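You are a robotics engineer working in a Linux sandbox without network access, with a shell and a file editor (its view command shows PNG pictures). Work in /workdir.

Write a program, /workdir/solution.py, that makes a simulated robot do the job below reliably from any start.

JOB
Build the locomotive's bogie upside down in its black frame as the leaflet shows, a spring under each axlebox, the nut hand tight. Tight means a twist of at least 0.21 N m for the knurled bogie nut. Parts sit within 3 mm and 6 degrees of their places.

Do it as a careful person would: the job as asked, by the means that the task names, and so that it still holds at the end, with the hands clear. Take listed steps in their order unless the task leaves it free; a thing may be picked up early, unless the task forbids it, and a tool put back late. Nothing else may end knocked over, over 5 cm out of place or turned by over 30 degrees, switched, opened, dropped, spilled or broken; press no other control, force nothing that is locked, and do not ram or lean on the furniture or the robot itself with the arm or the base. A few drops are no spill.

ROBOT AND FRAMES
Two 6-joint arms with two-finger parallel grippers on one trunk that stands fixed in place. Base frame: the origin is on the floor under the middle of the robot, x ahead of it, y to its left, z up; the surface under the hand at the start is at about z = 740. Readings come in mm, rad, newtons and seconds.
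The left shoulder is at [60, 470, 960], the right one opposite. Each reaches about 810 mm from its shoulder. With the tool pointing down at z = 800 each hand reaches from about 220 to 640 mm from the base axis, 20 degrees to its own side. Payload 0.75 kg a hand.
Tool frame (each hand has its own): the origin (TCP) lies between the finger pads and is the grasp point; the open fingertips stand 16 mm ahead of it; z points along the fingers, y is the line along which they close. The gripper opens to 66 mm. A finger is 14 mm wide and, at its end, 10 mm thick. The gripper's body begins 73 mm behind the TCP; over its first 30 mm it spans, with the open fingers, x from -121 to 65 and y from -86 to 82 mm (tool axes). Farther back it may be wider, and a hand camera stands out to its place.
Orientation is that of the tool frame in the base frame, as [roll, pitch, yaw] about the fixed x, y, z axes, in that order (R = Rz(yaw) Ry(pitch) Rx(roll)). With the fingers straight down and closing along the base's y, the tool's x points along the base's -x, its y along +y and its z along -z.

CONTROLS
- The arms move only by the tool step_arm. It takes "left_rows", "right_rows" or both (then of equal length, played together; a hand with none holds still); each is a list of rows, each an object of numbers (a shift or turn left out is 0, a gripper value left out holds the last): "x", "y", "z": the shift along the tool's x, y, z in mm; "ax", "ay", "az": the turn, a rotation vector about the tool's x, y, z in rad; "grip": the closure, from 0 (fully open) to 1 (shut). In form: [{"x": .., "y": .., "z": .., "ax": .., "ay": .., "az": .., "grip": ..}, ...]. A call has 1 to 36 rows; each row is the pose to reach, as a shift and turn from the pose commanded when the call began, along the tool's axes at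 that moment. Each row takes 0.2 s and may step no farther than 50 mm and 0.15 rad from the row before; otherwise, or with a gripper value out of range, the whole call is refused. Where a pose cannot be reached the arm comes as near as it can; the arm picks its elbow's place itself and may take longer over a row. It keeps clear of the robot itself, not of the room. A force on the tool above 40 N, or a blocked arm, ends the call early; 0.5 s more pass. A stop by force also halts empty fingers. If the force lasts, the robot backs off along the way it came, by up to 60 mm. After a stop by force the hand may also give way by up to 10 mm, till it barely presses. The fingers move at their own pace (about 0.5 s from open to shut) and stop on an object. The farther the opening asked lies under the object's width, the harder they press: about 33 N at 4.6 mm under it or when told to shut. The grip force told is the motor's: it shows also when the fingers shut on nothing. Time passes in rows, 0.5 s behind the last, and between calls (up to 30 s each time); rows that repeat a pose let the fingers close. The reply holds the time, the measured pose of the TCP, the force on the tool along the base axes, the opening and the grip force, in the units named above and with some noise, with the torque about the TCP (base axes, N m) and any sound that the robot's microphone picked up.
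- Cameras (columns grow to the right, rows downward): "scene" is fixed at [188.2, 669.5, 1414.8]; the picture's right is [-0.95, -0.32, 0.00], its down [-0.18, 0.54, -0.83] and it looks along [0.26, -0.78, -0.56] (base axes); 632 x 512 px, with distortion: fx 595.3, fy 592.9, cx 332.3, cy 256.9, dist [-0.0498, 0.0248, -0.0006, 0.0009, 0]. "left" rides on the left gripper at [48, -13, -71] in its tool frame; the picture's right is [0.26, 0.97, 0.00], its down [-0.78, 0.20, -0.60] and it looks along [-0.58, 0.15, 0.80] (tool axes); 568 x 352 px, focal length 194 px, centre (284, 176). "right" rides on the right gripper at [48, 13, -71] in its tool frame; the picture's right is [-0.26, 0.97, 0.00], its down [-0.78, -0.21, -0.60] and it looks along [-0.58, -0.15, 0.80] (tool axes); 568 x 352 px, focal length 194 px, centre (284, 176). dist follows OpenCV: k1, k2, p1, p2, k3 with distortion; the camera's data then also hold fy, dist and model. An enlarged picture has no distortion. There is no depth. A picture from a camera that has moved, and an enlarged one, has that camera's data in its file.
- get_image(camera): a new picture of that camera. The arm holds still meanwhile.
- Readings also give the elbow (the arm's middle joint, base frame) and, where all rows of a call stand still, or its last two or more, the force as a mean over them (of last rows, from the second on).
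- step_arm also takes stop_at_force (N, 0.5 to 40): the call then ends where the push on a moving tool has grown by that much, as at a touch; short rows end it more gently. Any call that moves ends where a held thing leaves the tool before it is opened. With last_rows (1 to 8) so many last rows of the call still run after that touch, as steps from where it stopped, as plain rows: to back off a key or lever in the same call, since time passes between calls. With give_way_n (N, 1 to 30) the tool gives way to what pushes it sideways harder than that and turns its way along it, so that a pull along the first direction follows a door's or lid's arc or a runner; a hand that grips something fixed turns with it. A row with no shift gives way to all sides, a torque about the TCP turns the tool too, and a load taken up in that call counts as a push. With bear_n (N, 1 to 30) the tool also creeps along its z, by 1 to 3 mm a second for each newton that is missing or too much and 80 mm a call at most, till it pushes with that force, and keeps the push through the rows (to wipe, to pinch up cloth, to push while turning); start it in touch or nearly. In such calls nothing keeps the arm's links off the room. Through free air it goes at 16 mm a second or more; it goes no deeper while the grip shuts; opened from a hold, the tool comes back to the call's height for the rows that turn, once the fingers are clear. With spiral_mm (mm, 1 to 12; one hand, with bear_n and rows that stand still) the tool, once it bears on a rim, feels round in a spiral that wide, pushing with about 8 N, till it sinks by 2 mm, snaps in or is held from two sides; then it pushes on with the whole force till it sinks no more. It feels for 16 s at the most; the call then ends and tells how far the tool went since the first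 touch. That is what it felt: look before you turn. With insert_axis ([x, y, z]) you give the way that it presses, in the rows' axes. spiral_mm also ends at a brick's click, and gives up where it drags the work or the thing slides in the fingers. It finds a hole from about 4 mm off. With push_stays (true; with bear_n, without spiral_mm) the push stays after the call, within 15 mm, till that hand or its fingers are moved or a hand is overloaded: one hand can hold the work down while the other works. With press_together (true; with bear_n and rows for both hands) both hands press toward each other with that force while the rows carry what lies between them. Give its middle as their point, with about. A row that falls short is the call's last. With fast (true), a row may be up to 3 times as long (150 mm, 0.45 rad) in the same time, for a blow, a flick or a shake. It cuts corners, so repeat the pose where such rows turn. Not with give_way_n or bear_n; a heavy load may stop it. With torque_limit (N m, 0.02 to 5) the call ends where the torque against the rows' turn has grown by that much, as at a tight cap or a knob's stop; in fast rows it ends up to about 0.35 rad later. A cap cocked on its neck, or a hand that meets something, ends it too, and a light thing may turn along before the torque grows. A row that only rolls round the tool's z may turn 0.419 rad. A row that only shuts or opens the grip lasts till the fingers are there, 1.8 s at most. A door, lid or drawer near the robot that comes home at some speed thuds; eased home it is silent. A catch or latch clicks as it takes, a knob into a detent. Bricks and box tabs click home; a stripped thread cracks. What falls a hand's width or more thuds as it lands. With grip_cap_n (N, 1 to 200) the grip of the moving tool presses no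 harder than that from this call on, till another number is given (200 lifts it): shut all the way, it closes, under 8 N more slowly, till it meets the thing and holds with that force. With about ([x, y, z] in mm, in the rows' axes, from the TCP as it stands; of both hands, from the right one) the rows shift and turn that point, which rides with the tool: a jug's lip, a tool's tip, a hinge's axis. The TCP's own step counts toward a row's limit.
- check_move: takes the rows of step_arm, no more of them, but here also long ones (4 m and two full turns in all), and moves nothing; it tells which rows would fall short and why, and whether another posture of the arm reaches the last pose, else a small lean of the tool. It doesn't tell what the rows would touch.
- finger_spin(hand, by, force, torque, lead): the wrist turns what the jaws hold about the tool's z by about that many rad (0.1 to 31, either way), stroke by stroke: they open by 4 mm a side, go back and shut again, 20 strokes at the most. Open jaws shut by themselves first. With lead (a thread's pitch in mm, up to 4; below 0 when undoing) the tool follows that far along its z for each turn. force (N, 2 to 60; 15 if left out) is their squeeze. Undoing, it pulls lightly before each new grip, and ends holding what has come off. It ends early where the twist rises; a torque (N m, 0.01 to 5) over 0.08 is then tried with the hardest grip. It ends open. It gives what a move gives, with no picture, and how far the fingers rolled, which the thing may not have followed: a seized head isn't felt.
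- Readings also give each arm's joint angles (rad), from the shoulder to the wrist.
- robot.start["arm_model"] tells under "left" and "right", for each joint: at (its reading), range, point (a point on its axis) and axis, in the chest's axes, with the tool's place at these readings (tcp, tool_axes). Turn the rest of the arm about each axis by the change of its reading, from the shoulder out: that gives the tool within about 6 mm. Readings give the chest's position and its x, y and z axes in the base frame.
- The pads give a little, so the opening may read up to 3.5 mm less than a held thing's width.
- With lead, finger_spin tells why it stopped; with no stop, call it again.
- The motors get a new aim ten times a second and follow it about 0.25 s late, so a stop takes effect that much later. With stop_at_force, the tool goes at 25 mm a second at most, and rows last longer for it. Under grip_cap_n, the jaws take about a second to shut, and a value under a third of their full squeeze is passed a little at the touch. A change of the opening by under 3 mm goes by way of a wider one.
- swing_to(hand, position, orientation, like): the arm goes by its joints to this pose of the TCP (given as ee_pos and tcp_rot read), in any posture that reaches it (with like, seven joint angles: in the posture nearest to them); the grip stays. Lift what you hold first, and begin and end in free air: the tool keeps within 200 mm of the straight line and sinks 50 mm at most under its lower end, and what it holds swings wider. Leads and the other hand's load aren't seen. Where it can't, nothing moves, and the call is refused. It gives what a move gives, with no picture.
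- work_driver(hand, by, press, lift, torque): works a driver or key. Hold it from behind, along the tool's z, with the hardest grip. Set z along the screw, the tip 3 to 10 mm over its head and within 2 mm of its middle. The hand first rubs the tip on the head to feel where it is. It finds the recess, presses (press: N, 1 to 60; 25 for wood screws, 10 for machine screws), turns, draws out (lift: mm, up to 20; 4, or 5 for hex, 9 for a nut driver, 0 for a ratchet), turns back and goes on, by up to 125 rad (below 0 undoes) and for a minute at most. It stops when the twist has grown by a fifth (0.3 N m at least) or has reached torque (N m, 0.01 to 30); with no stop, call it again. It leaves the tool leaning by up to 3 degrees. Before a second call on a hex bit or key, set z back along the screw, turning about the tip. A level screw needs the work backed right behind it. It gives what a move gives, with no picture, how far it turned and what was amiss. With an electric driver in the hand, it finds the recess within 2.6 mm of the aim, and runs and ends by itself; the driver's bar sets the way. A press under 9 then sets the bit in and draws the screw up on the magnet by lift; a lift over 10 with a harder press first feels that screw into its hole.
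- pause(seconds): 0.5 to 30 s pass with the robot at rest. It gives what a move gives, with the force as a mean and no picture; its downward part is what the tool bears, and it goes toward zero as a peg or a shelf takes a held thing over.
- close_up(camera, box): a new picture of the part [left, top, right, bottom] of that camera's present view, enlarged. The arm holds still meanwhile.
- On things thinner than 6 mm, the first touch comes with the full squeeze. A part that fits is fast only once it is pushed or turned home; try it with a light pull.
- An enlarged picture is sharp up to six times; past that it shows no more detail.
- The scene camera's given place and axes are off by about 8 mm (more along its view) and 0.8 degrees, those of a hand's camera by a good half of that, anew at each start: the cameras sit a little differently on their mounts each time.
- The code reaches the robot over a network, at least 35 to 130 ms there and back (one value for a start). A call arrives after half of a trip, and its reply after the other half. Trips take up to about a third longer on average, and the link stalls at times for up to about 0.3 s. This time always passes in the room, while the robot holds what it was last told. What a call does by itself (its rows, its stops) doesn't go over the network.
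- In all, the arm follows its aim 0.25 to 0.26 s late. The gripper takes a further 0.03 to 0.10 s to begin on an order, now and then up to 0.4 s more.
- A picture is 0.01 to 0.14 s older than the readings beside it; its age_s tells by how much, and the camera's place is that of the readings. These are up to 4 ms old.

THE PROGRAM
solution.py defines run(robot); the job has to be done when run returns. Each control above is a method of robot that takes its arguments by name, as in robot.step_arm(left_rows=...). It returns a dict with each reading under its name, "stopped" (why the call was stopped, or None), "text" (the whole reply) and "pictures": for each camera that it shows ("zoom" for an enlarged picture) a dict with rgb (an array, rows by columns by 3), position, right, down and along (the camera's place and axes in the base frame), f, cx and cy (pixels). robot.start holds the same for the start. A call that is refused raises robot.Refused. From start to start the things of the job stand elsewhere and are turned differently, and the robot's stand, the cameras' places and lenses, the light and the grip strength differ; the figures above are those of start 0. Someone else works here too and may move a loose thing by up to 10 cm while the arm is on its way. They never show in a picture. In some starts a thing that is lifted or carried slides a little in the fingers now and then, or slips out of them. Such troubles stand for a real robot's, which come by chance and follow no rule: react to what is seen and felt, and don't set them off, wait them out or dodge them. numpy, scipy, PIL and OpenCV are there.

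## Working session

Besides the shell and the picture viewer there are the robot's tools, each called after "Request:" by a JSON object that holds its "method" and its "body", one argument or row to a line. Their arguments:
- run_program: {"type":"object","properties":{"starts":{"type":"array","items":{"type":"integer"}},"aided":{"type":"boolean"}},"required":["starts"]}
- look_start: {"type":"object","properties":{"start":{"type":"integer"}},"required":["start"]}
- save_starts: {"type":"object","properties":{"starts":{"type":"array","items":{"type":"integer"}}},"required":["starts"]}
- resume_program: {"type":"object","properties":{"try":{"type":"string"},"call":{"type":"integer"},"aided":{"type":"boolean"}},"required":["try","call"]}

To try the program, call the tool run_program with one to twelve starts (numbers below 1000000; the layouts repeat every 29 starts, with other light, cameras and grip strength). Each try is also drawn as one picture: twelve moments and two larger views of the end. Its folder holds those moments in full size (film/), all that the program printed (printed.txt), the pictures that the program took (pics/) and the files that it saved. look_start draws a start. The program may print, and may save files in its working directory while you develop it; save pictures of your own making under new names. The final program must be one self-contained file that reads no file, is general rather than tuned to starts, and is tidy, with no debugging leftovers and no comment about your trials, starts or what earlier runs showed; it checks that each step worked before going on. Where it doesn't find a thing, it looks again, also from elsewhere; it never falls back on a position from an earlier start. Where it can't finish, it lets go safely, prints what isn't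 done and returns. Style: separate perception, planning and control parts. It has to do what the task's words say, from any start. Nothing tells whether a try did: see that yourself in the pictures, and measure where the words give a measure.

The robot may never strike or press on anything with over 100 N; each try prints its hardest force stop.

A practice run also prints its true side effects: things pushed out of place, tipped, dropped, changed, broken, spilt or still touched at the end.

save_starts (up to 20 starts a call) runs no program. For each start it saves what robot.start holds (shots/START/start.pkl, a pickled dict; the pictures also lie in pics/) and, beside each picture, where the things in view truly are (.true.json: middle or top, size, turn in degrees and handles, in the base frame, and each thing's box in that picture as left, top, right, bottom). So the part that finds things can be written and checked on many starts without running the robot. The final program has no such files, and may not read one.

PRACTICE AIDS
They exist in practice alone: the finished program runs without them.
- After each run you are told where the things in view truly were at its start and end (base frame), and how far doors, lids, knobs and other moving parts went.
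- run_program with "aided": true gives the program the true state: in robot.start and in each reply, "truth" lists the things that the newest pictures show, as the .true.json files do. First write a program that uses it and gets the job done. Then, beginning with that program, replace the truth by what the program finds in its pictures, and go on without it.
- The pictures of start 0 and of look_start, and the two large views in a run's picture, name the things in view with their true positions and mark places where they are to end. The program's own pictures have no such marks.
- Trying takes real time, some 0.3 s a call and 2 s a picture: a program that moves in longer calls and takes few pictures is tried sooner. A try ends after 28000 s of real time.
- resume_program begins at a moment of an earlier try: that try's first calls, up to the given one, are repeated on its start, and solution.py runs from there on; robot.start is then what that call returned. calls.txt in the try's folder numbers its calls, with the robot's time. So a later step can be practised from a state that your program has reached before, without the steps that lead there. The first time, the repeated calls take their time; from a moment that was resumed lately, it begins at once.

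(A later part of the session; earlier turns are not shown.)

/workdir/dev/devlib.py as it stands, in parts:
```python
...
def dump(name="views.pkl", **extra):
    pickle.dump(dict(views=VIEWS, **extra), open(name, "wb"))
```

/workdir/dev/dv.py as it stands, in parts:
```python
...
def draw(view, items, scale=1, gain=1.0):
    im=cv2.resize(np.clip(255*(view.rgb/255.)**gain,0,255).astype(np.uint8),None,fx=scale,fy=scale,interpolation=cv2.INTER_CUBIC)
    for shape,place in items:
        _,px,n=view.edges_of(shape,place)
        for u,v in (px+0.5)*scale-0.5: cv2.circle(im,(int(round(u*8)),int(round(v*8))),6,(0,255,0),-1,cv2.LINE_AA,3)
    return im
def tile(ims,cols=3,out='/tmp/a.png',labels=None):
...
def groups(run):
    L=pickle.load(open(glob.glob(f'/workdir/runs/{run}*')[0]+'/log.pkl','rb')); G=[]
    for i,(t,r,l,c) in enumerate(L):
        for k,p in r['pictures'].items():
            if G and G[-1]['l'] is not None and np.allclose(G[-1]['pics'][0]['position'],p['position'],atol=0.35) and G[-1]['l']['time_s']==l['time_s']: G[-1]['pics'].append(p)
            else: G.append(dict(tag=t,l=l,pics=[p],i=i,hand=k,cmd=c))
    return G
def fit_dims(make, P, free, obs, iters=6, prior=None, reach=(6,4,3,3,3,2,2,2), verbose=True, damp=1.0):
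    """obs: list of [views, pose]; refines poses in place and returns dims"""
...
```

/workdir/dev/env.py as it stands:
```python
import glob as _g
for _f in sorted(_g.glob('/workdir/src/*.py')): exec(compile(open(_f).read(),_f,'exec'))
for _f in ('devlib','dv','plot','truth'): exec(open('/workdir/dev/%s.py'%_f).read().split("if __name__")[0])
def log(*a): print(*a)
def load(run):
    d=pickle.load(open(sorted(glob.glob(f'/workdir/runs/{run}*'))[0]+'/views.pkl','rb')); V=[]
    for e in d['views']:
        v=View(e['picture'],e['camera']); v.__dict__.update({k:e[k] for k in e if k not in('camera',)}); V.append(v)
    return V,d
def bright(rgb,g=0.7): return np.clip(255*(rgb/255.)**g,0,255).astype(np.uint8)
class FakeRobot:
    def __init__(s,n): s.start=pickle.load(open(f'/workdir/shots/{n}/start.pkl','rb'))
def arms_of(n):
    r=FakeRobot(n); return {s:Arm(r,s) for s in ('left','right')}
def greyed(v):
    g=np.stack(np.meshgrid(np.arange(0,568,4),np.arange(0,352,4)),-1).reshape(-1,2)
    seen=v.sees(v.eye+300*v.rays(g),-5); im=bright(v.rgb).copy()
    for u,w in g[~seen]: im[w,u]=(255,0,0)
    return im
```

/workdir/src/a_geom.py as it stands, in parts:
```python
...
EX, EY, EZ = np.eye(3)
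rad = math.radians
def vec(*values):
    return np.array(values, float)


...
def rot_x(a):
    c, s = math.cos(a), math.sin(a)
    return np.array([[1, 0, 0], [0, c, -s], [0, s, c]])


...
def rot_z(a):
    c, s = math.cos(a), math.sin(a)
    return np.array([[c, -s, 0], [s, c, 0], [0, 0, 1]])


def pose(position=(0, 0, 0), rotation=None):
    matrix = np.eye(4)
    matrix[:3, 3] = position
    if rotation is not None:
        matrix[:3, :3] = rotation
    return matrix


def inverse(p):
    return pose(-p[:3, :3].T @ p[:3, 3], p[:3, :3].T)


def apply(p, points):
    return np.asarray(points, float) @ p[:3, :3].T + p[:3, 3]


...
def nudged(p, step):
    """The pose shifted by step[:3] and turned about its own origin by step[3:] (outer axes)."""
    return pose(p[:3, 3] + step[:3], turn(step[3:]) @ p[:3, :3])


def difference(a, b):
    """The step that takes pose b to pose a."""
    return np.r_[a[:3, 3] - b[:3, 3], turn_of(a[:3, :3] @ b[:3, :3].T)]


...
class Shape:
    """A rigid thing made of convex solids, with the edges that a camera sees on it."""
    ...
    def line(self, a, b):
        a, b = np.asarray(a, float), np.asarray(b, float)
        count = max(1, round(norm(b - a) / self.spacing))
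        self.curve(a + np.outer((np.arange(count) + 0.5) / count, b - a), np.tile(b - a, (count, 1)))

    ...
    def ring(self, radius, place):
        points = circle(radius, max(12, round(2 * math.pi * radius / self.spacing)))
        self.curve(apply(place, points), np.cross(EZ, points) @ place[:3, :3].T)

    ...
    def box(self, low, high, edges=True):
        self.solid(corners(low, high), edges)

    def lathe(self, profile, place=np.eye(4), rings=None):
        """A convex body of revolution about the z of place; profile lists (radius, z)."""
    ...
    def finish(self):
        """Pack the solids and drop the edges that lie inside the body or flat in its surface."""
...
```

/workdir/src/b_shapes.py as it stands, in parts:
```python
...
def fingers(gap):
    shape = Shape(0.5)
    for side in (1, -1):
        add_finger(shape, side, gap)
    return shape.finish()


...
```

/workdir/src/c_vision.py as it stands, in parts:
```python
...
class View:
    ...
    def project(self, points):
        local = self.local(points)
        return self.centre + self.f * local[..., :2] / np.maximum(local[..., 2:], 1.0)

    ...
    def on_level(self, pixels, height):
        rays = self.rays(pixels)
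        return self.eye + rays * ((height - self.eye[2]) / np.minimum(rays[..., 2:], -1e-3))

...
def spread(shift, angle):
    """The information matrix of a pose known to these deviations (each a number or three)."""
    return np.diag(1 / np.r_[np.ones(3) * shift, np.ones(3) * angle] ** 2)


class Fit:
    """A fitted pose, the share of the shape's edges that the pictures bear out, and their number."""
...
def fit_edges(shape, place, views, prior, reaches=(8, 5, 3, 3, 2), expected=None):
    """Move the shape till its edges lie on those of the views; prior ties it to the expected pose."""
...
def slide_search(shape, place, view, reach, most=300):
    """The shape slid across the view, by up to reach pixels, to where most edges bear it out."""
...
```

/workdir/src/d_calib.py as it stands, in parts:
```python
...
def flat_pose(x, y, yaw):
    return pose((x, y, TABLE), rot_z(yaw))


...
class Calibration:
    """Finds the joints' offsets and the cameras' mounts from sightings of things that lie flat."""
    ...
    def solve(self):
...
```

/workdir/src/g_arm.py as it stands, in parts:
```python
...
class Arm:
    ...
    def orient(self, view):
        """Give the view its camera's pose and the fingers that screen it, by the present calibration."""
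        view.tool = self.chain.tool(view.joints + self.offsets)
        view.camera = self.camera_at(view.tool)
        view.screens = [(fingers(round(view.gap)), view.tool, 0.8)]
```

View /tmp/a.png

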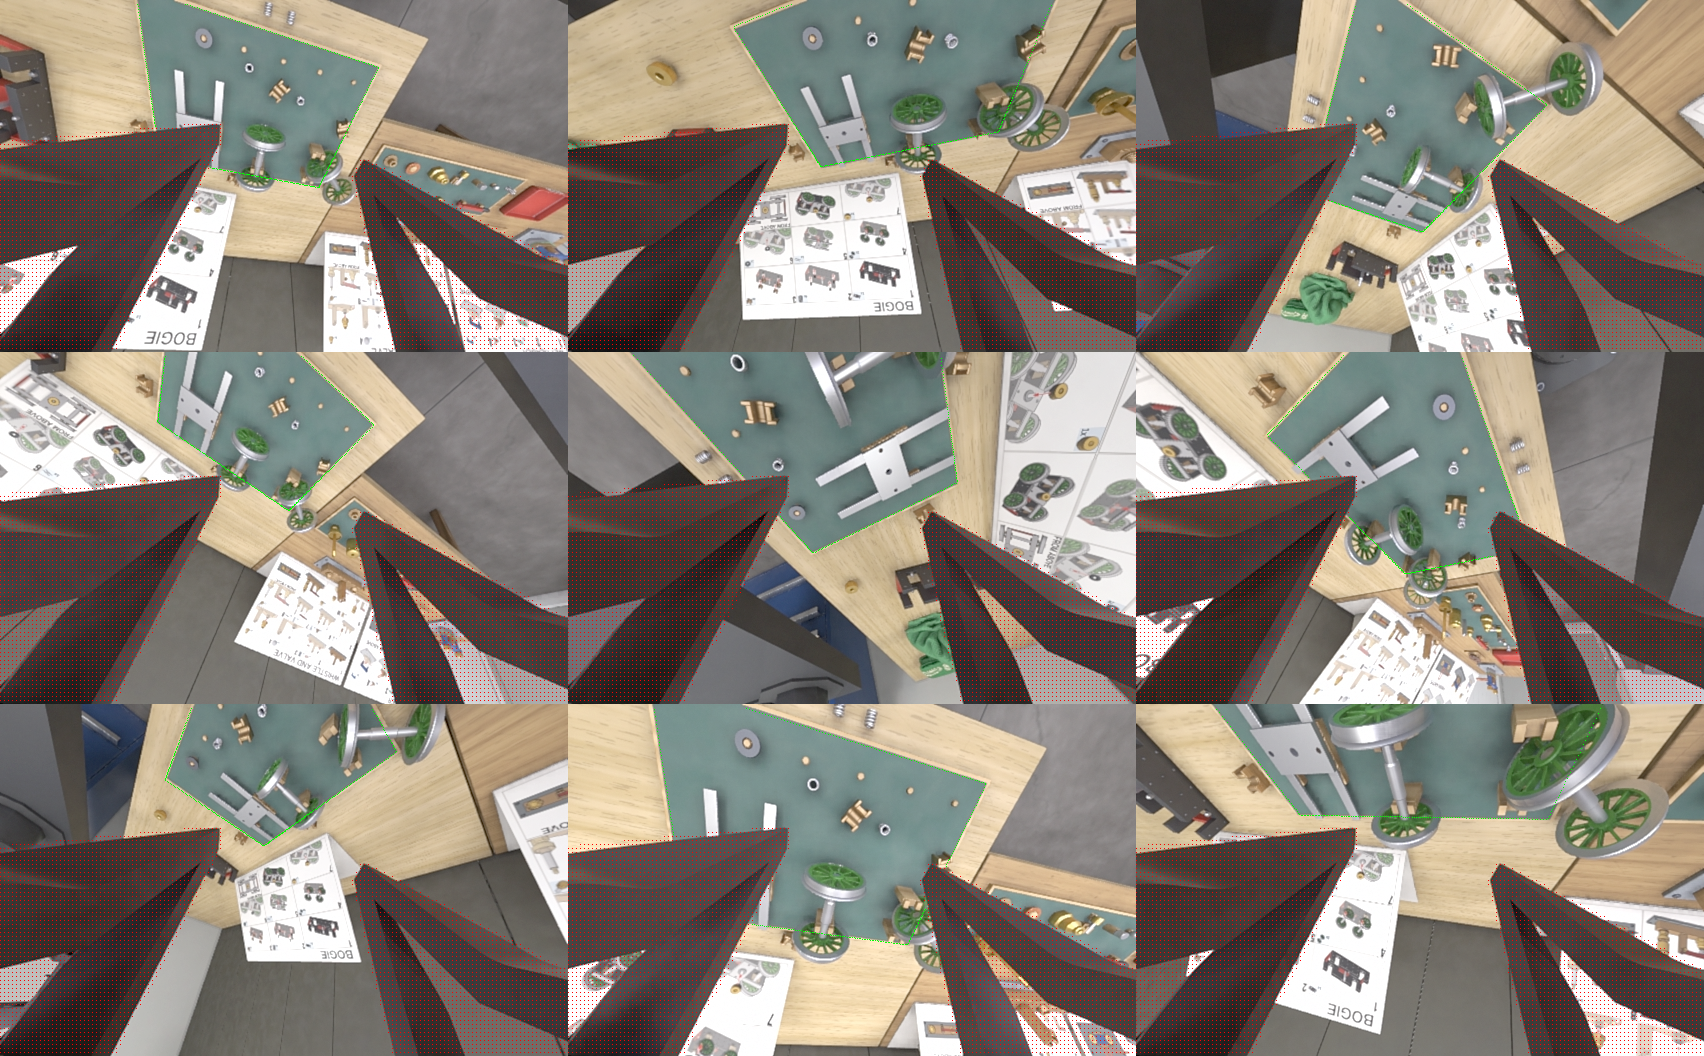

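```bash
cd /workdir; cat > /tmp/f.py <<'E'
exec(open('/workdir/dev/env.py').read())
V,d=load('008')
def mk(a,b):
    shape = Shape(3.0); shape.box((-a,-b, 0), (a,b,10), edges=False)
    mat = [(x * a, y * b, 10) for x, y in ((1, 1), (-1, 1), (-1, -1), (1, -1))]
    for p, q in zip(mat, mat[1:] + mat[:1]): shape.line(p, q)
    return shape.finish()
for v in V:
    if v.tag=='cal':
        L=np.log(v.rgb.astype(np.float32)+25); v.tone=cv2.GaussianBlur(np.dstack([2*(L[...,0]-L[...,1]),0*L[...,0],0*L[...,0]]),(0,0),0.9)
for inset in (2,4,5,6):
  BOARD=mk(135-inset,180-inset)
  A=arms_of(0); C=Calibration(list(A.values()))
  for side,idx in (('left',(14,15)),('right',(47,48))):
    a=A[side]; vs=[V[i] for i in idx]
    for v in vs: a.orient(v); v.screens=[]
    S=fingers(66); P=vs[0].tool
    b=slide_search(S,P,vs[0],60); f=fit_edges(S,b.pose,vs,spread(10,0.01),(20,12,8,5,3,3,2))
    C.add(a,vs[0],f)
  C.solve()
  B=flat_pose(437,44,0)
  for it in range(3):
   if it: C.sightings=C.sightings[:2]
   sc=[]
   for i,v in enumerate(V):
    if v.tag!='cal': continue
    a=A[v.side]; a.orient(v)
    if 'board' in C.things: B=flat_pose(*C.things['board'])
    b=slide_search(BOARD,B,v,25) if it==0 else Fit(B,0,0)
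    f=fit_edges(BOARD,b.pose,[v],spread(20,0.1),(16,12,10,7,5,3,3,2,2) if it<2 else (3,2,2)); C.add(a,v,f,'board'); sc.append(f.score)
    if it==0: r=C.solve()
   r=C.solve()
  print(inset,np.mean(sc),r,C.things); print(C.values*np.r_[[57.3]*6,1,1,1,[57.3]*3])
  pickle.dump((C.values,C.things),open('/tmp/cal8_%d.pkl'%inset,'wb'))
E
python3 /tmp/f.py
```

```text
2 0.7870485604163919 [1.34 0.89 3.07 4.43 4.17 3.36 2.9  3.98 5.73 4.62 4.21 1.82 2.6  2.51 3.91 4.86 4.1  2.64] {'board': array([446.17,  47.62,   0.  ])}
[[ 0.32  0.41 -1.54  1.99  1.85  0.86 -2.57 -2.95  8.6   0.05  0.16 -0.07]
 [-1.23 -0.34 -0.63  2.41  0.29  0.36  0.57  0.9  -2.25 -0.24 -0.41  0.31]]
4 0.7877832715915665 [0.6  1.05 2.16 2.46 1.75 2.34 1.86 2.35 2.96 2.98 1.88 0.76 1.58 0.64 2.56 2.47 2.22 1.12] {'board': array([439.63,  46.95,   0.  ])}
[[-0.05  0.52 -1.09  1.83  1.68  0.38 -2.43 -2.84  8.66  0.11  0.01 -0.03]
 [-0.92 -0.14 -0.39  2.55  0.29  0.63  0.63  0.81 -2.23 -0.28 -0.48  0.29]]
5 0.786991881966781 [0.48 1.18 1.78 2.02 0.67 2.16 1.59 2.09 1.8  2.2  1.02 0.85 1.74 1.36 2.09 1.56 1.78 1.  ] {'board': array([436.33,  46.6 ,   0.  ])}
[[-0.24  0.56 -0.82  1.74  1.57  0.15 -2.37 -2.8   8.7   0.14 -0.06 -0.02]
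 [-0.76 -0.07 -0.23  2.63  0.26  0.8   0.66  0.77 -2.21 -0.29 -0.5   0.28]]
6 0.7863343667781537 [0.79 1.31 1.54 2.2  0.97 2.26 1.56 2.52 1.32 1.5  1.67 1.38 2.39 2.66 1.92 1.39 2.08 1.67] {'board': array([433.  ,  46.22,   0.  ])}
[[-0.44  0.59 -0.54  1.66  1.45 -0.07 -2.31 -2.75  8.73  0.17 -0.14 -0.  ]
 [-0.59 -0.01 -0.04  2.7   0.21  0.98  0.68  0.74 -2.2  -0.31 -0.53  0.28]]
```

```bash
cd /workdir; cat >> dev/env.py <<'E'
def calibrated8():
    V,d=load('008'); A=arms_of(0); vals,th=pickle.load(open('/workdir/dev/cal8.pkl','rb'))
    for a,v in zip(A.values(),vals): a.offsets,a.mount=v[:6].copy(),nudged(a.nominal_mount,v[6:])
    for v in V: A[v.side].orient(v)
    return V,flat_pose(*th['board'])
def ortho(v,P,x0,x1,y0,y1,z,res):
    X,Y=np.meshgrid(np.arange(x0,x1,res),np.arange(y1,y0,-res)); pts=apply(P,np.dstack([X,Y,X*0+z]))
    im=cv2.remap(bright(v.rgb),*v.project(pts).astype(np.float32).transpose(2,0,1),cv2.INTER_CUBIC)
    for x in np.arange(math.ceil(x0/20)*20,x1,20): u=int((x-x0)/res); cv2.line(im,(u,0),(u,6),(255,0,0)); cv2.putText(im,'%d'%x,(u-10,28),0,0.35,(255,0,0))
    for y in np.arange(math.ceil(y0/20)*20,y1,20): u=int((y1-y)/res); cv2.line(im,(0,u),(6,u),(255,0,0)); cv2.putText(im,'%d'%y,(8,u+4),0,0.35,(255,0,0))
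    return im
E
cp /tmp/cal8_5.pkl dev/cal8.pkl
cat > /tmp/f.py <<'E'
exec(open('/workdir/dev/env.py').read())
V,B=calibrated8()
def mk(sx=27.,st=5.,sw=12.,sh=53.,fw=5.5,fz=46.,y1=20.,y2=125.,cx=58.,rx=32.,ry=30.,rw=6.,lip=41.,lh=24.,px=-105.,p0=-45.,dp=60.,pr=3.5,ph=18.,wr=3.5,wh=24.):
    S=Shape(1.0)
    for yc in (y1,y2):
        for s in (1,-1):
            S.box((cx+s*sx-st,yc-sw,10),(cx+s*sx+st,yc+sw,fz))
            for t in (1,-1): S.box((cx+s*sx-st,yc+t*fw,fz),(cx+s*sx+st,yc+t*sw,sh))
    for s in (1,-1):
        S.box((38-rx,-95+s*(ry-rw),10),(38+rx,-95+s*36.5,20)); S.box((38-rx,-95+s*36.5,10),(38+rx,-95+s*lip,lh))
    for k in range(4): S.lathe([(pr,10),(pr,ph)],pose((px,p0+k*dp,0)),rings=[1])
    S.lathe([(wr,20),(wr,wh)],pose((-100,-90,0)),rings=[1])
    return S.finish()
S=mk()
idx=[2,6,7,12,16,19,9,26,33,37,43,56]
tile([draw(V[i],[(S,B)],gain=0.7) for i in idx],3,labels=idx)
E
python3 /tmp/f.py
```

```text
(no output)
```

View /tmp/a.png

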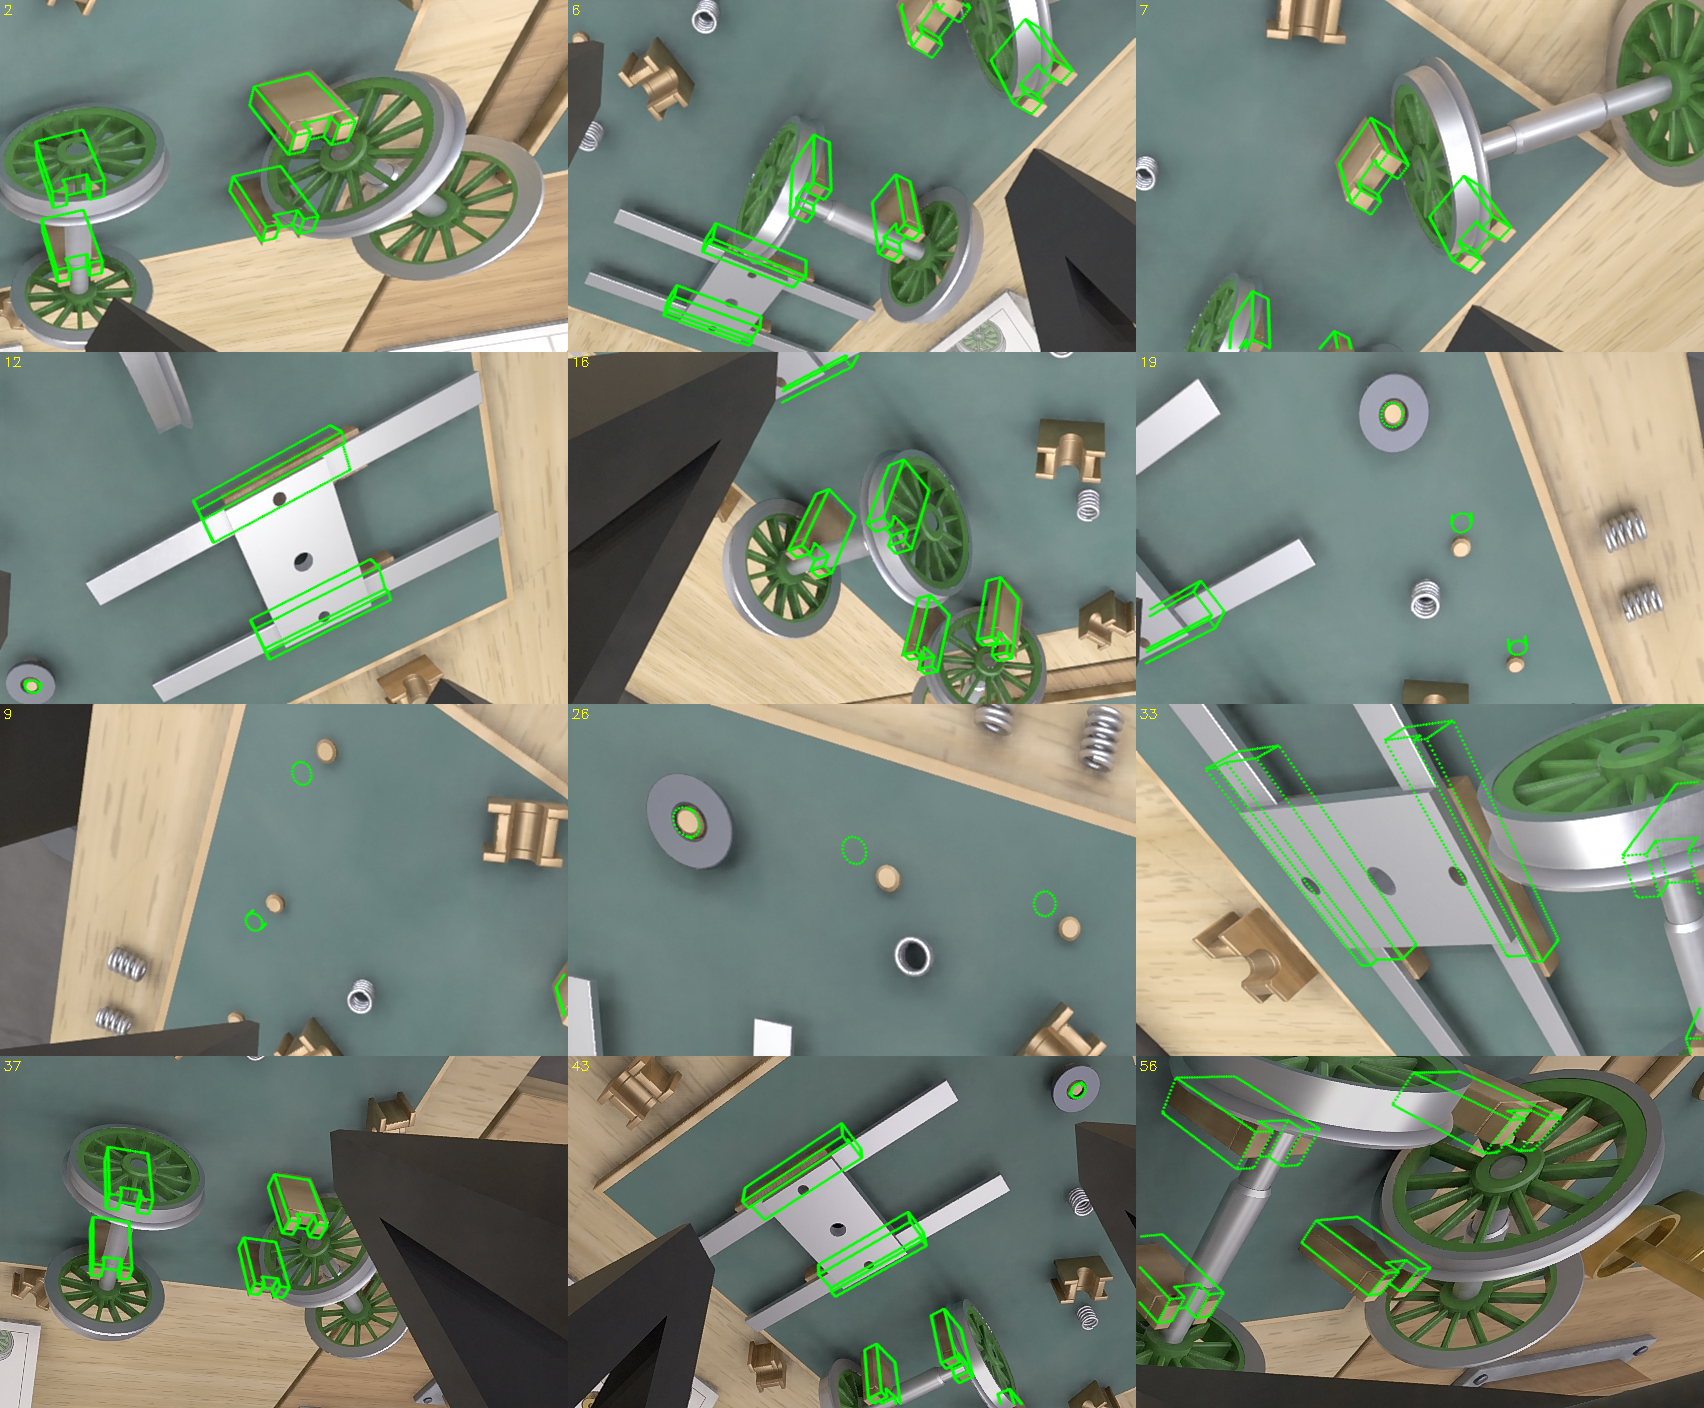

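```bash
cd /workdir; cat > /tmp/f.py <<'E'
exec(open('/workdir/dev/env.py').read())
import inspect
def defaults(m): return {k:v.default for k,v in inspect.signature(m).parameters.items()}
V,B=calibrated8()
for i,pts in ((26,[(320,174),(501,224)]),(9,[(326,46),(275,198),(236,315)]),(19,[(325,196),(380,313)])):
    for z in (754,758): print(i,z,[apply(inverse(B),V[i].on_level(vec(*p),z))[:2] for p in pts])
AX=pose(rotation=rot_x(-math.pi/2))
def wheels(R=39,Rt=36.5,Ro=35.8,Ri=30.3,yi=42.8,yf=45,yo=53,rj=4.9,rc=6.0,yc=19):
    S=Shape(1.5)
    S.lathe([(rj,-yi),(rj,-yc-1)],AX,rings=[]);S.lathe([(rj,yc+1),(rj,yi)],AX,rings=[]); S.lathe([(rc,-yc),(rc,yc)],AX)
    for s in (1,-1):
        P=pose(rotation=rot_x(-s*math.pi/2))
        S.lathe([(R,yi),(R,yf)],P); S.lathe([(Rt,yf),(Ro,yo)],P,rings=[1]); S.ring(Ri,P@pose(EZ*yi)); S.ring(Ri,P@pose(EZ*yo))
    return S.finish()
def keep(L=88,W=36,Wi=24,Wo=36,X=22,H=8,Hb=5,r=4.5,rd=3.2,py=30,zb=0):
    S=Shape(1.5)
    S.box((-X,-W,zb),(X,W,H)); S.ring(r,pose(EZ*H))
    for s in (1,-1):
        S.ring(rd,pose((0,s*py,H)))
        for t in (1,-1): S.box((t*X,s*Wi,0),(t*L,s*Wo,Hb))
    return S.finish()
def obs(S,P,idx):
    out=[]
    for i in idx:
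        b=slide_search(S,P,V[i],12); f=fit_edges(S,b.pose,[V[i]],spread(3,0.02),(6,4,3,3)); out.append([[V[i]],f.pose]); 
    return out
K=pose((475,-48,760)); o=obs(keep(),K,[3,6,8,12,18,33,43])
P=fit_dims(keep,defaults(keep),['L','W','Wi','Wo','X','H','Hb','r','rd','py','zb'],o,prior=spread(0.5,0.003)); S=keep(**P); print([difference(a[1],K)[:3] for a in o])
ims=[draw(a[0][0],[(S,a[1])],gain=0.7) for a in o[3:6]]
W1=pose((495,66,791),rot_z(rad(-90))); o=obs(wheels(),W1,[2,3,6,8,16,17,37])
W2=pose((515,222,783),rot_z(rad(138))@rot_x(rad(6.5))); 
for sg in (1,-1):
    W2=pose((515,222,783),rot_z(rad(138))@rot_x(rad(sg*6.5))); print(fit_edges(wheels(),W2,[V[7]],spread(3,0.05)).score)
o2=[max((obs(wheels(),pose((515,222,783),rot_z(rad(138))@rot_x(rad(sg*6.5))),[i])[0] for sg in (1,-1)),key=lambda a:fit_edges(wheels(),a[1],a[0],spread(3,.03),(2,)).score) for i in (7,2,56)]
o+=o2
P=fit_dims(wheels,defaults(wheels),['Rt','Ro','Ri','yi','yf','yo','rj','rc','yc'],o,prior=spread(2,0.02)); S=wheels(**P); print([difference(a[1],W1)[:3] for a in o[:7]])
ims+=[draw(a[0][0],[(S,a[1])],gain=0.7) for a in o[2:3]+o[7:9]]
def mk(sx=28.,st=5.,sw=12.,sh=53.,fw=5.5,fz=46.,y1=20.,y2=125.,cx=58.,r0=16.,r1=80.,ry=30.,rw=7.):
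    S=Shape(1.0)
    for yc in (y1,y2):
        for s in (1,-1):
            S.box((cx+s*sx-st,yc-sw,10),(cx+s*sx+st,yc+sw,fz))
            for t in (1,-1): S.box((cx+s*sx-st,yc+t*fw,fz),(cx+s*sx+st,yc+t*sw,sh))
    for s in (1,-1): S.box((r0,-95+s*(ry-rw),10),(r1,-95+s*(ry+rw),20))
    return S.finish()
idx=[2,6,7,12,16,33,43,56,37]
for i in idx: V[i].screens+=[(S,W1,0.5),(S,o[7][1],0.5),(keep(),K,0.5)]
o=[[[V[i]],B] for i in idx]
P=fit_dims(mk,defaults(mk),list(defaults(mk)),o,prior=spread(0.2,0.0005))
ims+=[draw(a[0][0],[(mk(**P),a[1])],gain=0.7) for a in o[2:6]+o[6:8]]
tile(ims,3)
E
python3 /tmp/f.py
```

```text
26 754 [array([-100.28,  -34.88]), array([-100.18,   24.97])]
26 758 [array([-100.09,  -34.2 ]), array([-100.  ,   24.57])]
9 754 [array([-100.08,  145.37]), array([-100.09,   85.64]), array([-99.99,  25.31])]
9 758 [array([-99.48, 145.92]), array([-99.49,  87.09]), array([-99.39,  27.68])]
19 754 [array([-100.45,  -34.34]), array([-100.78,   26.06])]
19 758 [array([-101.14,  -36.  ]), array([-101.46,   23.31])]
scores [0.81 0.83 0.83 0.76 0.87 0.89 0.81]
L=88.10(0.07), W=36.18(0.04), Wi=24.05(0.03), Wo=36.08(0.03), X=22.09(0.03), H=7.50(0.06), Hb=3.10(0.05), r=4.24(0.05), rd=2.68(0.05), py=30.06(0.08), zb=-0.29(0.08)
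[array([ 0.71, -0.21,  1.34]), array([-0.35, -0.13,  2.12]), array([-0.4 , -0.17,  2.21]), array([-0.69,  0.16,  1.27]), array([-0.38,  0.38,  1.62]), array([0.13, 0.07, 1.07]), array([ 0.38, -0.11,  0.69])]
0.518548125178706
0.2781851111913603
scores [0.67 0.66 0.62 0.61 0.64 0.64 0.7  0.65 0.64 0.6 ]
Rt=36.66(0.10), Ro=35.99(0.02), Ri=30.67(0.03), yi=41.98(0.04), yf=44.14(0.05), yo=53.13(0.05), rj=4.97(0.04), rc=6.59(0.03), yc=15.62(0.11)
[array([ 2.4 ,  1.24, -1.46]), array([ 2.45,  1.16, -1.43]), array([ 1.82, -2.43, -2.82]), array([ 1.77, -2.5 , -2.78]), array([ 1.48,  2.54, -1.07]), array([ 1.84,  2.85, -1.32]), array([ 2.35,  1.21, -2.91])]
scores [0.75 0.75 0.81 0.81 0.75 0.62 0.81 0.78 0.78]
sx=30.08(0.02), st=4.88(0.02), sw=11.96(0.02), sh=52.64(0.06), fw=5.67(0.03), fz=45.58(0.09), y1=20.19(0.06), y2=125.54(0.08), cx=58.57(0.08), r0=17.65(0.14), r1=78.09(0.12), ry=30.07(0.05), rw=8.11(0.09)
```

View /tmp/a.png

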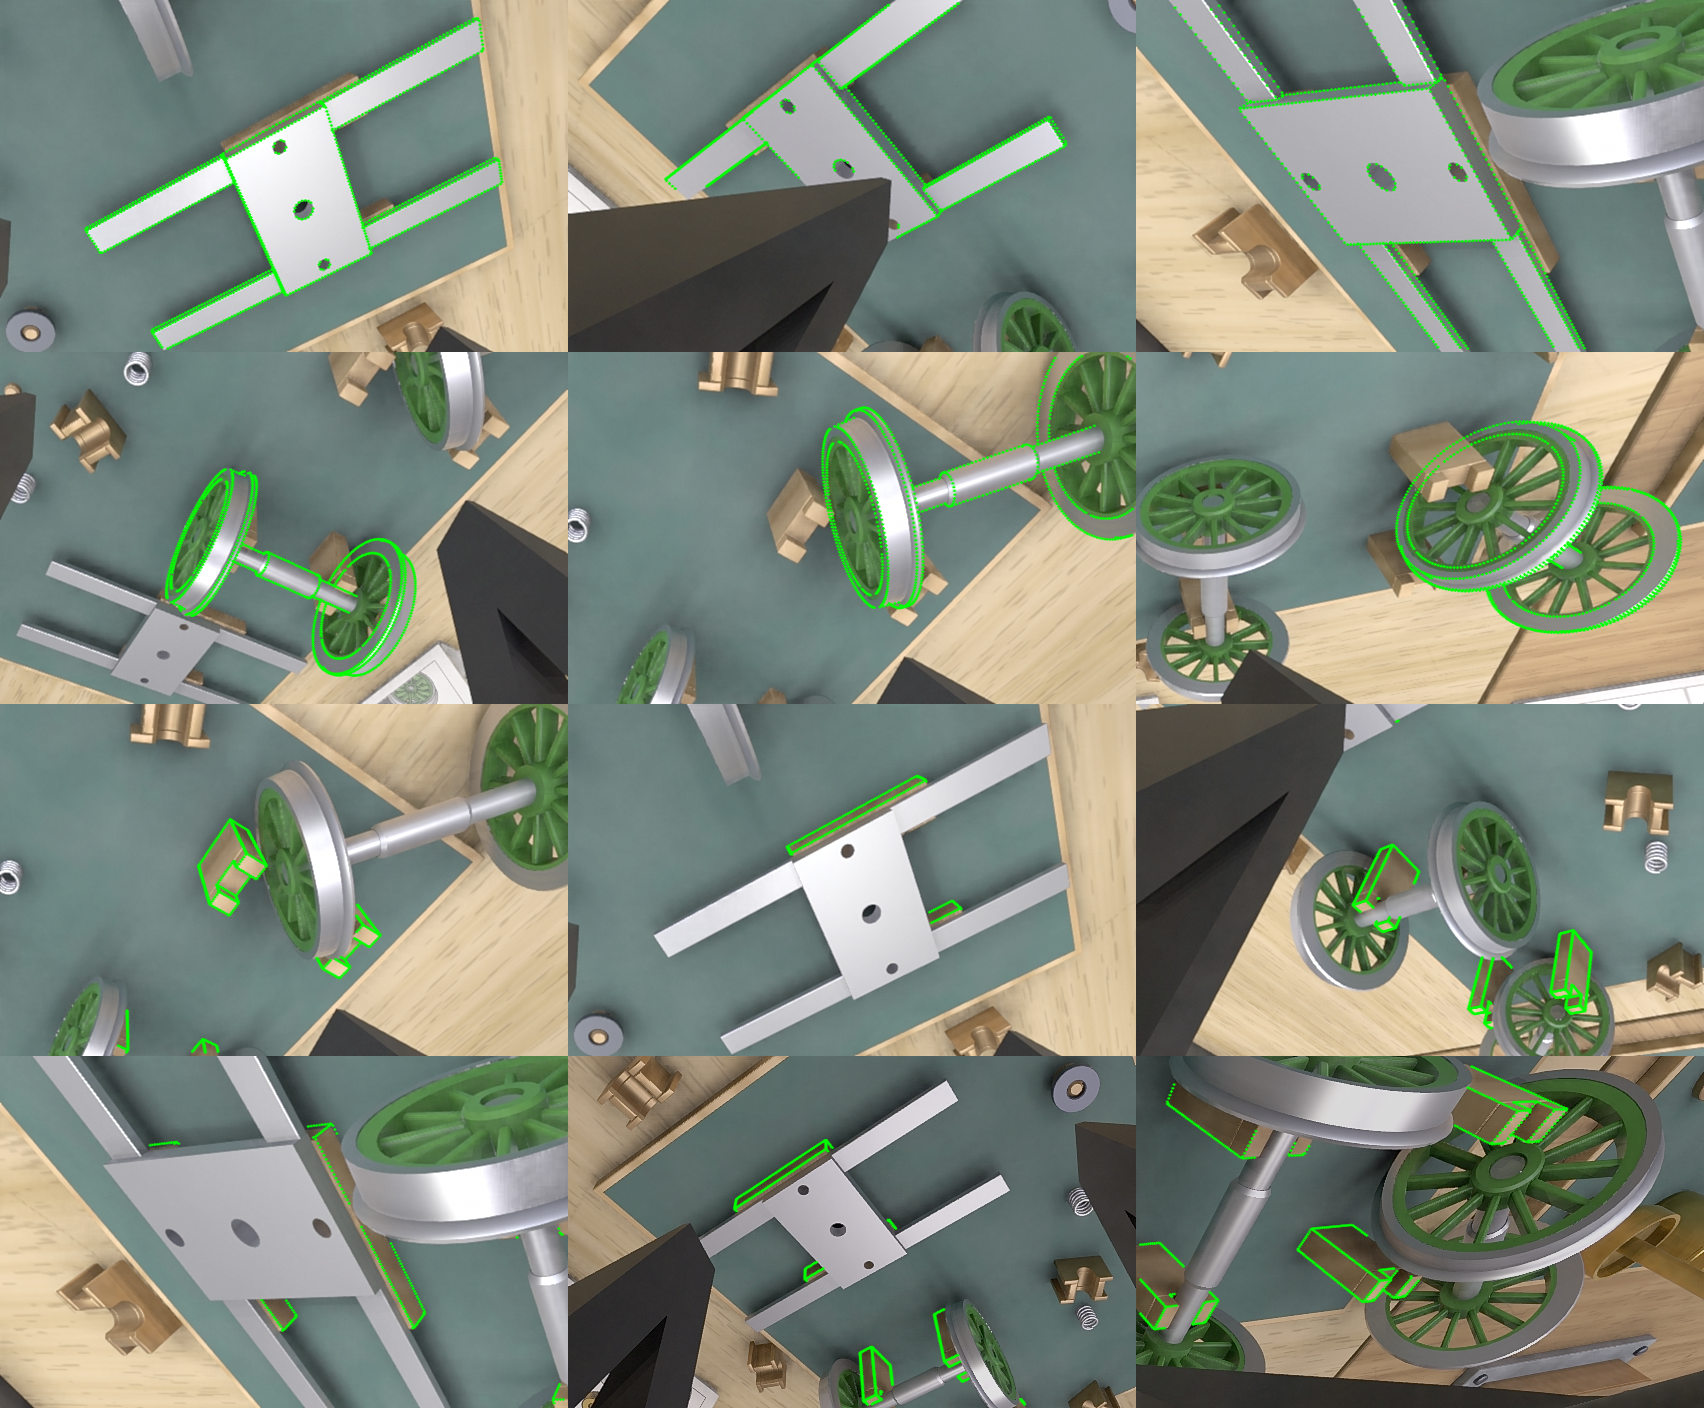

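```bash
cd /workdir
cat > /tmp/f.py <<'E'
exec(open('/workdir/dev/env.py').read())
ims=[]
for s in range(15):
    S=pickle.load(open(f'shots/{s}/start.pkl','rb')); row=[]
    for h in ('left','right'):
        rgb=S['pictures'][h]['rgb']; L=np.log(cv2.blur(rgb,(3,3)).astype(np.float32)+10).reshape(-1,3)
        c=np.c_[L[:,1]-L[:,0],L[:,2]-L[:,1],L[:,1]]
        mat=(c[:,0]>0.12)&(abs(c[:,1])<0.25)&(c[:,2]>3.6); wood=(c[:,1]<-0.2)&(c[:,0]<-0.05)&(c[:,2]>4); white=(c[:,2]>np.percentile(c[:,2],90))&(c[:,1]>-0.15)
        f=lambda m: '%5.2f %5.2f %3d'%(*np.median(c[m],0)[:2],np.exp(np.median(c[m,2]))-10) if m.sum()>50 else ' '*15
        row.append('mat %s wood %s white %s'%(f(mat),f(wood),f(white)))
    print('%2d'%s,' | '.join(row))
E
python3 /tmp/f.py
```

```text
 0 mat  0.23 -0.03  94 wood -0.14 -0.27 155 white -0.01  0.00 244 | mat  0.21 -0.03  64 wood -0.16 -0.28 108 white -0.04 -0.01 170
 1 mat  0.22 -0.01  90 wood -0.15 -0.26 140 white -0.02  0.01 220 | mat  0.20 -0.02  89 wood -0.17 -0.26 132 white -0.05  0.01 203
 2 mat  0.18 -0.10  82 wood -0.20 -0.35 127 white -0.07 -0.07 203 | mat  0.20 -0.07  86 wood -0.17 -0.32 136 white -0.05 -0.05 216
 3 mat  0.22 -0.02 115 wood -0.16 -0.26 182 white -0.00  0.00 254 | mat  0.20 -0.05  80 wood -0.16 -0.30 141 white -0.03 -0.03 221
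 4 mat  0.23 -0.01  80 wood -0.14 -0.25 124 white -0.02  0.00 190 | mat  0.28  0.04  96 wood -0.09 -0.22 141 white  0.03  0.05 212
 5 mat  0.25  0.01  86 wood -0.12 -0.25 137 white  0.01  0.03 222 | mat  0.22 -0.03  82 wood -0.14 -0.28 131 white -0.02 -0.01 198
 6 mat  0.22 -0.03 111 wood -0.15 -0.27 161 white  0.00  0.00 250 | mat  0.23 -0.03 105 wood -0.14 -0.27 155 white  0.01  0.00 226
 7 mat  0.19 -0.05  96 wood -0.19 -0.30 137 white -0.05 -0.02 232 | mat  0.21 -0.04 101 wood -0.16 -0.28 150 white -0.03 -0.01 235
 8 mat  0.23 -0.01 107 wood -0.15 -0.25 158 white -0.01  0.00 246 | mat  0.24  0.00 108 wood -0.13 -0.24 157 white -0.01  0.02 241
 9 mat  0.17 -0.08 105 wood -0.21 -0.32 155 white -0.03 -0.04 243 | mat  0.18 -0.07 110 wood -0.19 -0.30 161 white -0.01 -0.03 250
10 mat  0.17 -0.03  94 wood -0.20 -0.28 140 white -0.07 -0.00 218 | mat  0.18 -0.03  80 wood -0.18 -0.28 139 white -0.06 -0.01 213
11 mat  0.20 -0.04 101 wood -0.17 -0.30 147 white -0.04 -0.01 227 | mat  0.19 -0.06  82 wood -0.17 -0.31 133 white -0.04 -0.03 199
12 mat  0.23  0.00  92 wood -0.15 -0.25 137 white -0.02  0.02 231 | mat  0.25 -0.01  90 wood -0.12 -0.26 143 white  0.00  0.01 229
13 mat  0.16 -0.04  89 wood -0.22 -0.29 138 white -0.08 -0.02 222 | mat  0.14 -0.07  96 wood -0.25 -0.32 150 white -0.09 -0.05 231
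14 mat  0.22  0.02  86 wood -0.16 -0.23 124 white -0.03  0.04 209 | mat  0.25  0.04  86 wood -0.12 -0.22 127 white  0.00  0.05 211
```

```bash
cd /workdir; cat > /tmp/f.py <<'E'
exec(open('/workdir/dev/env.py').read())
G=groups('005')
print([(i,g['tag'],[round(p['f']) for p in g['pics']]) for i,g in enumerate(G)])
P=[p for g in G if 'spr' in g['tag'] or 'ly' in g['tag'] for p in g['pics'] if p['f']>1000]
tile([cv2.resize(p['rgb'][26:326,134:434],None,fx=1.4,fy=1.4,interpolation=cv2.INTER_CUBIC) for p in P[:8]],4)
E
python3 /tmp/f.py
```

```text
[(0, 'sl', [194, 1166]), (1, 'ss', [194, 1166]), (2, 'ss', [194, 1166]), (3, 'w', [194, 428]), (4, 'w', [194, 428]), (5, 'w', [194, 486]), (6, 'k', [194, 292, 778]), (7, 'k', [194, 389, 778]), (8, 'wa', [194, 972]), (9, 'wa', [194, 972]), (10, 'nut', [194, 778])]Traceback (most recent call last):
  File "/tmp/f.py", line 5, in <module>
    tile([cv2.resize(p['rgb'][26:326,134:434],None,fx=1.4,fy=1.4,interpolation=cv2.INTER_CUBIC) for p in P[:8]],4)
    ~~~~^^^^^^^^^^^^^^^^^^^^^^^^^^^^^^^^^^^^^^^^^^^^^^^^^^^^^^^^^^^^^^^^^^^^^^^^^^^^^^^^^^^^^^^^^^^^^^^^^^^^^^^^^^
  File "<string>", line 13, in tile
ValueError: max() iterable argument is empty
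```

View /tmp/a.png

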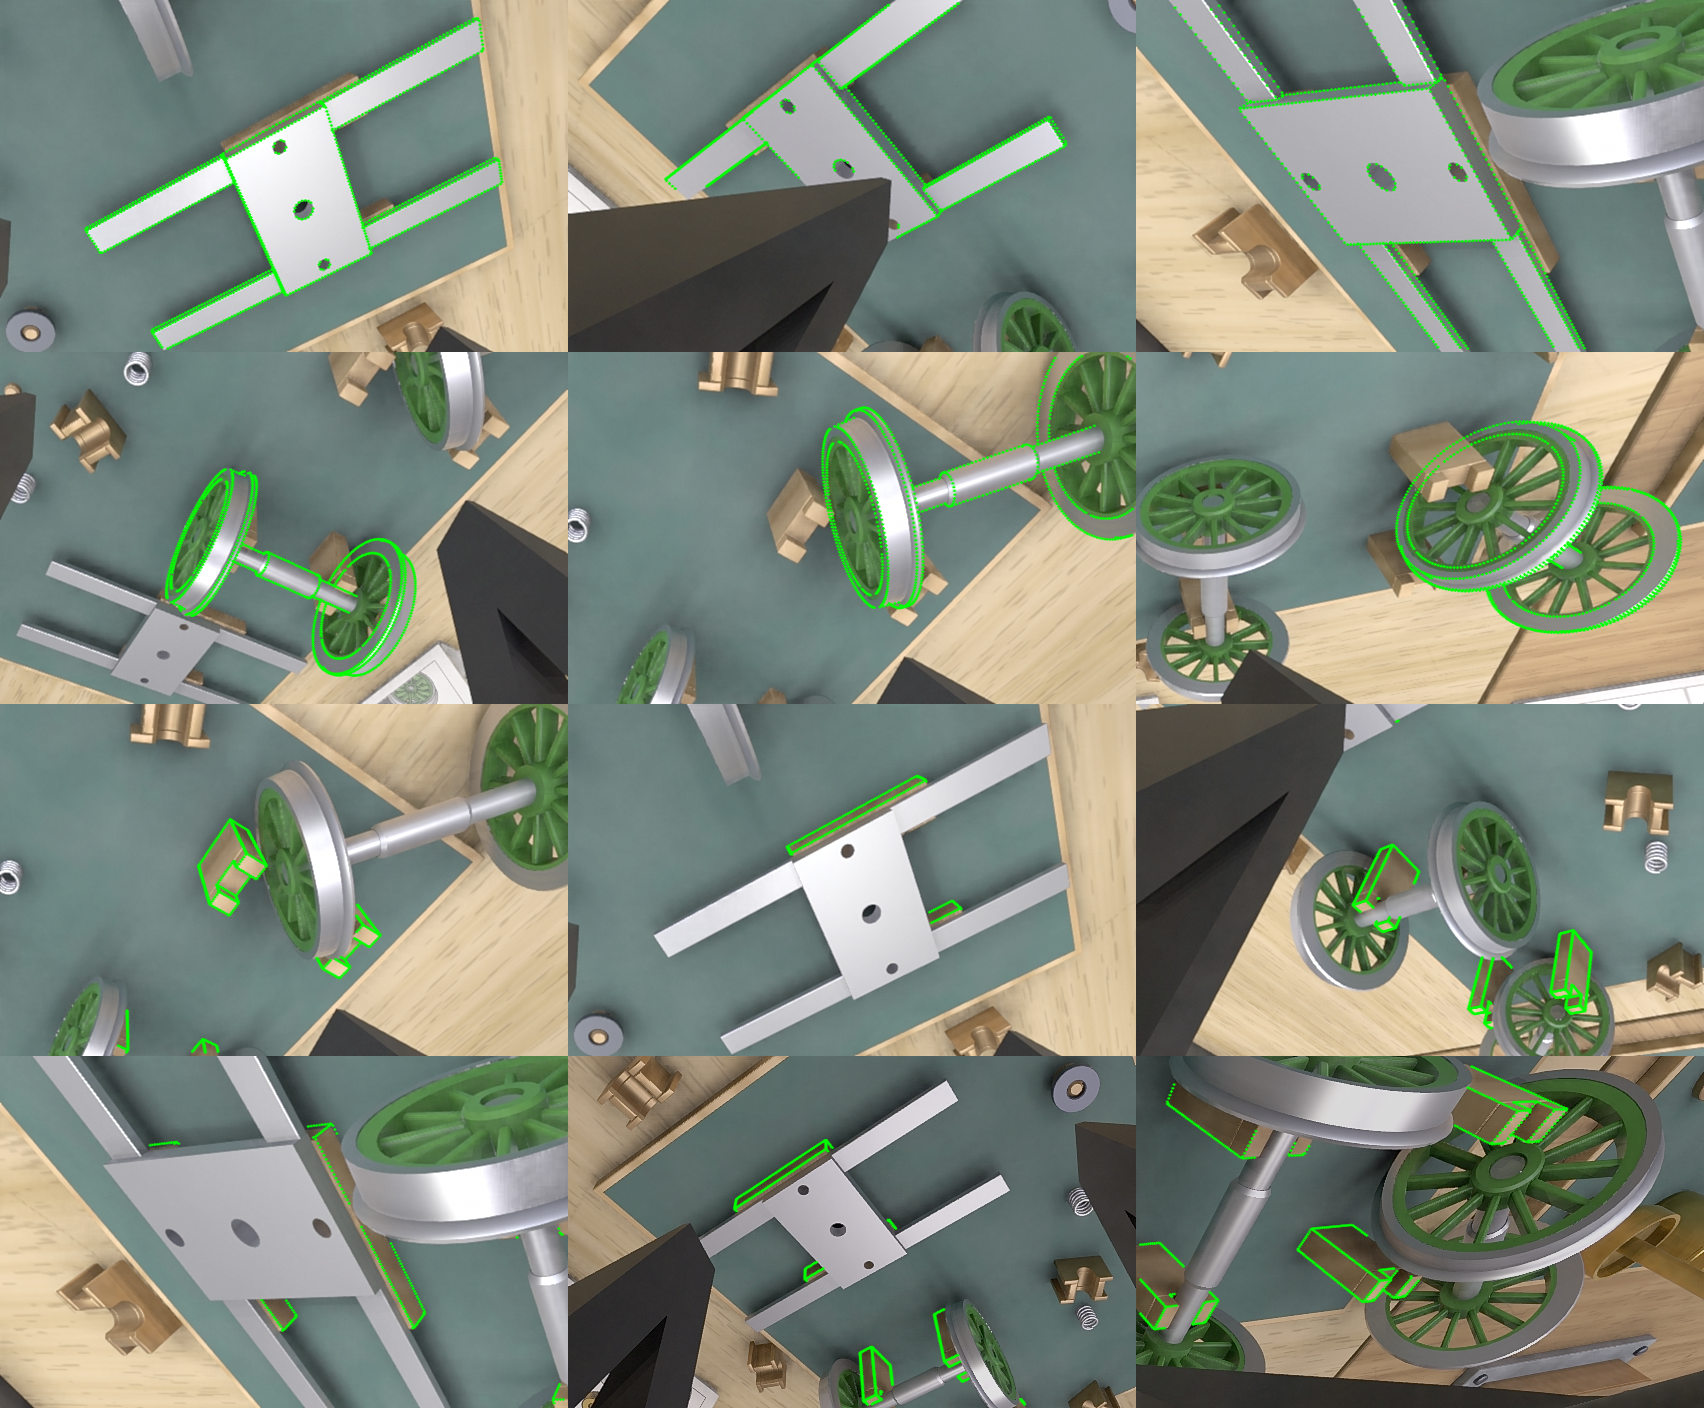

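```bash
cd /workdir; sed -i "s/if 'spr' in g\['tag'\] or 'ly' in g\['tag'\]/if g['tag'] in ('sl','ss')/" /tmp/f.py; python3 /tmp/f.py >/dev/null && echo ok
```

```text
ok
```

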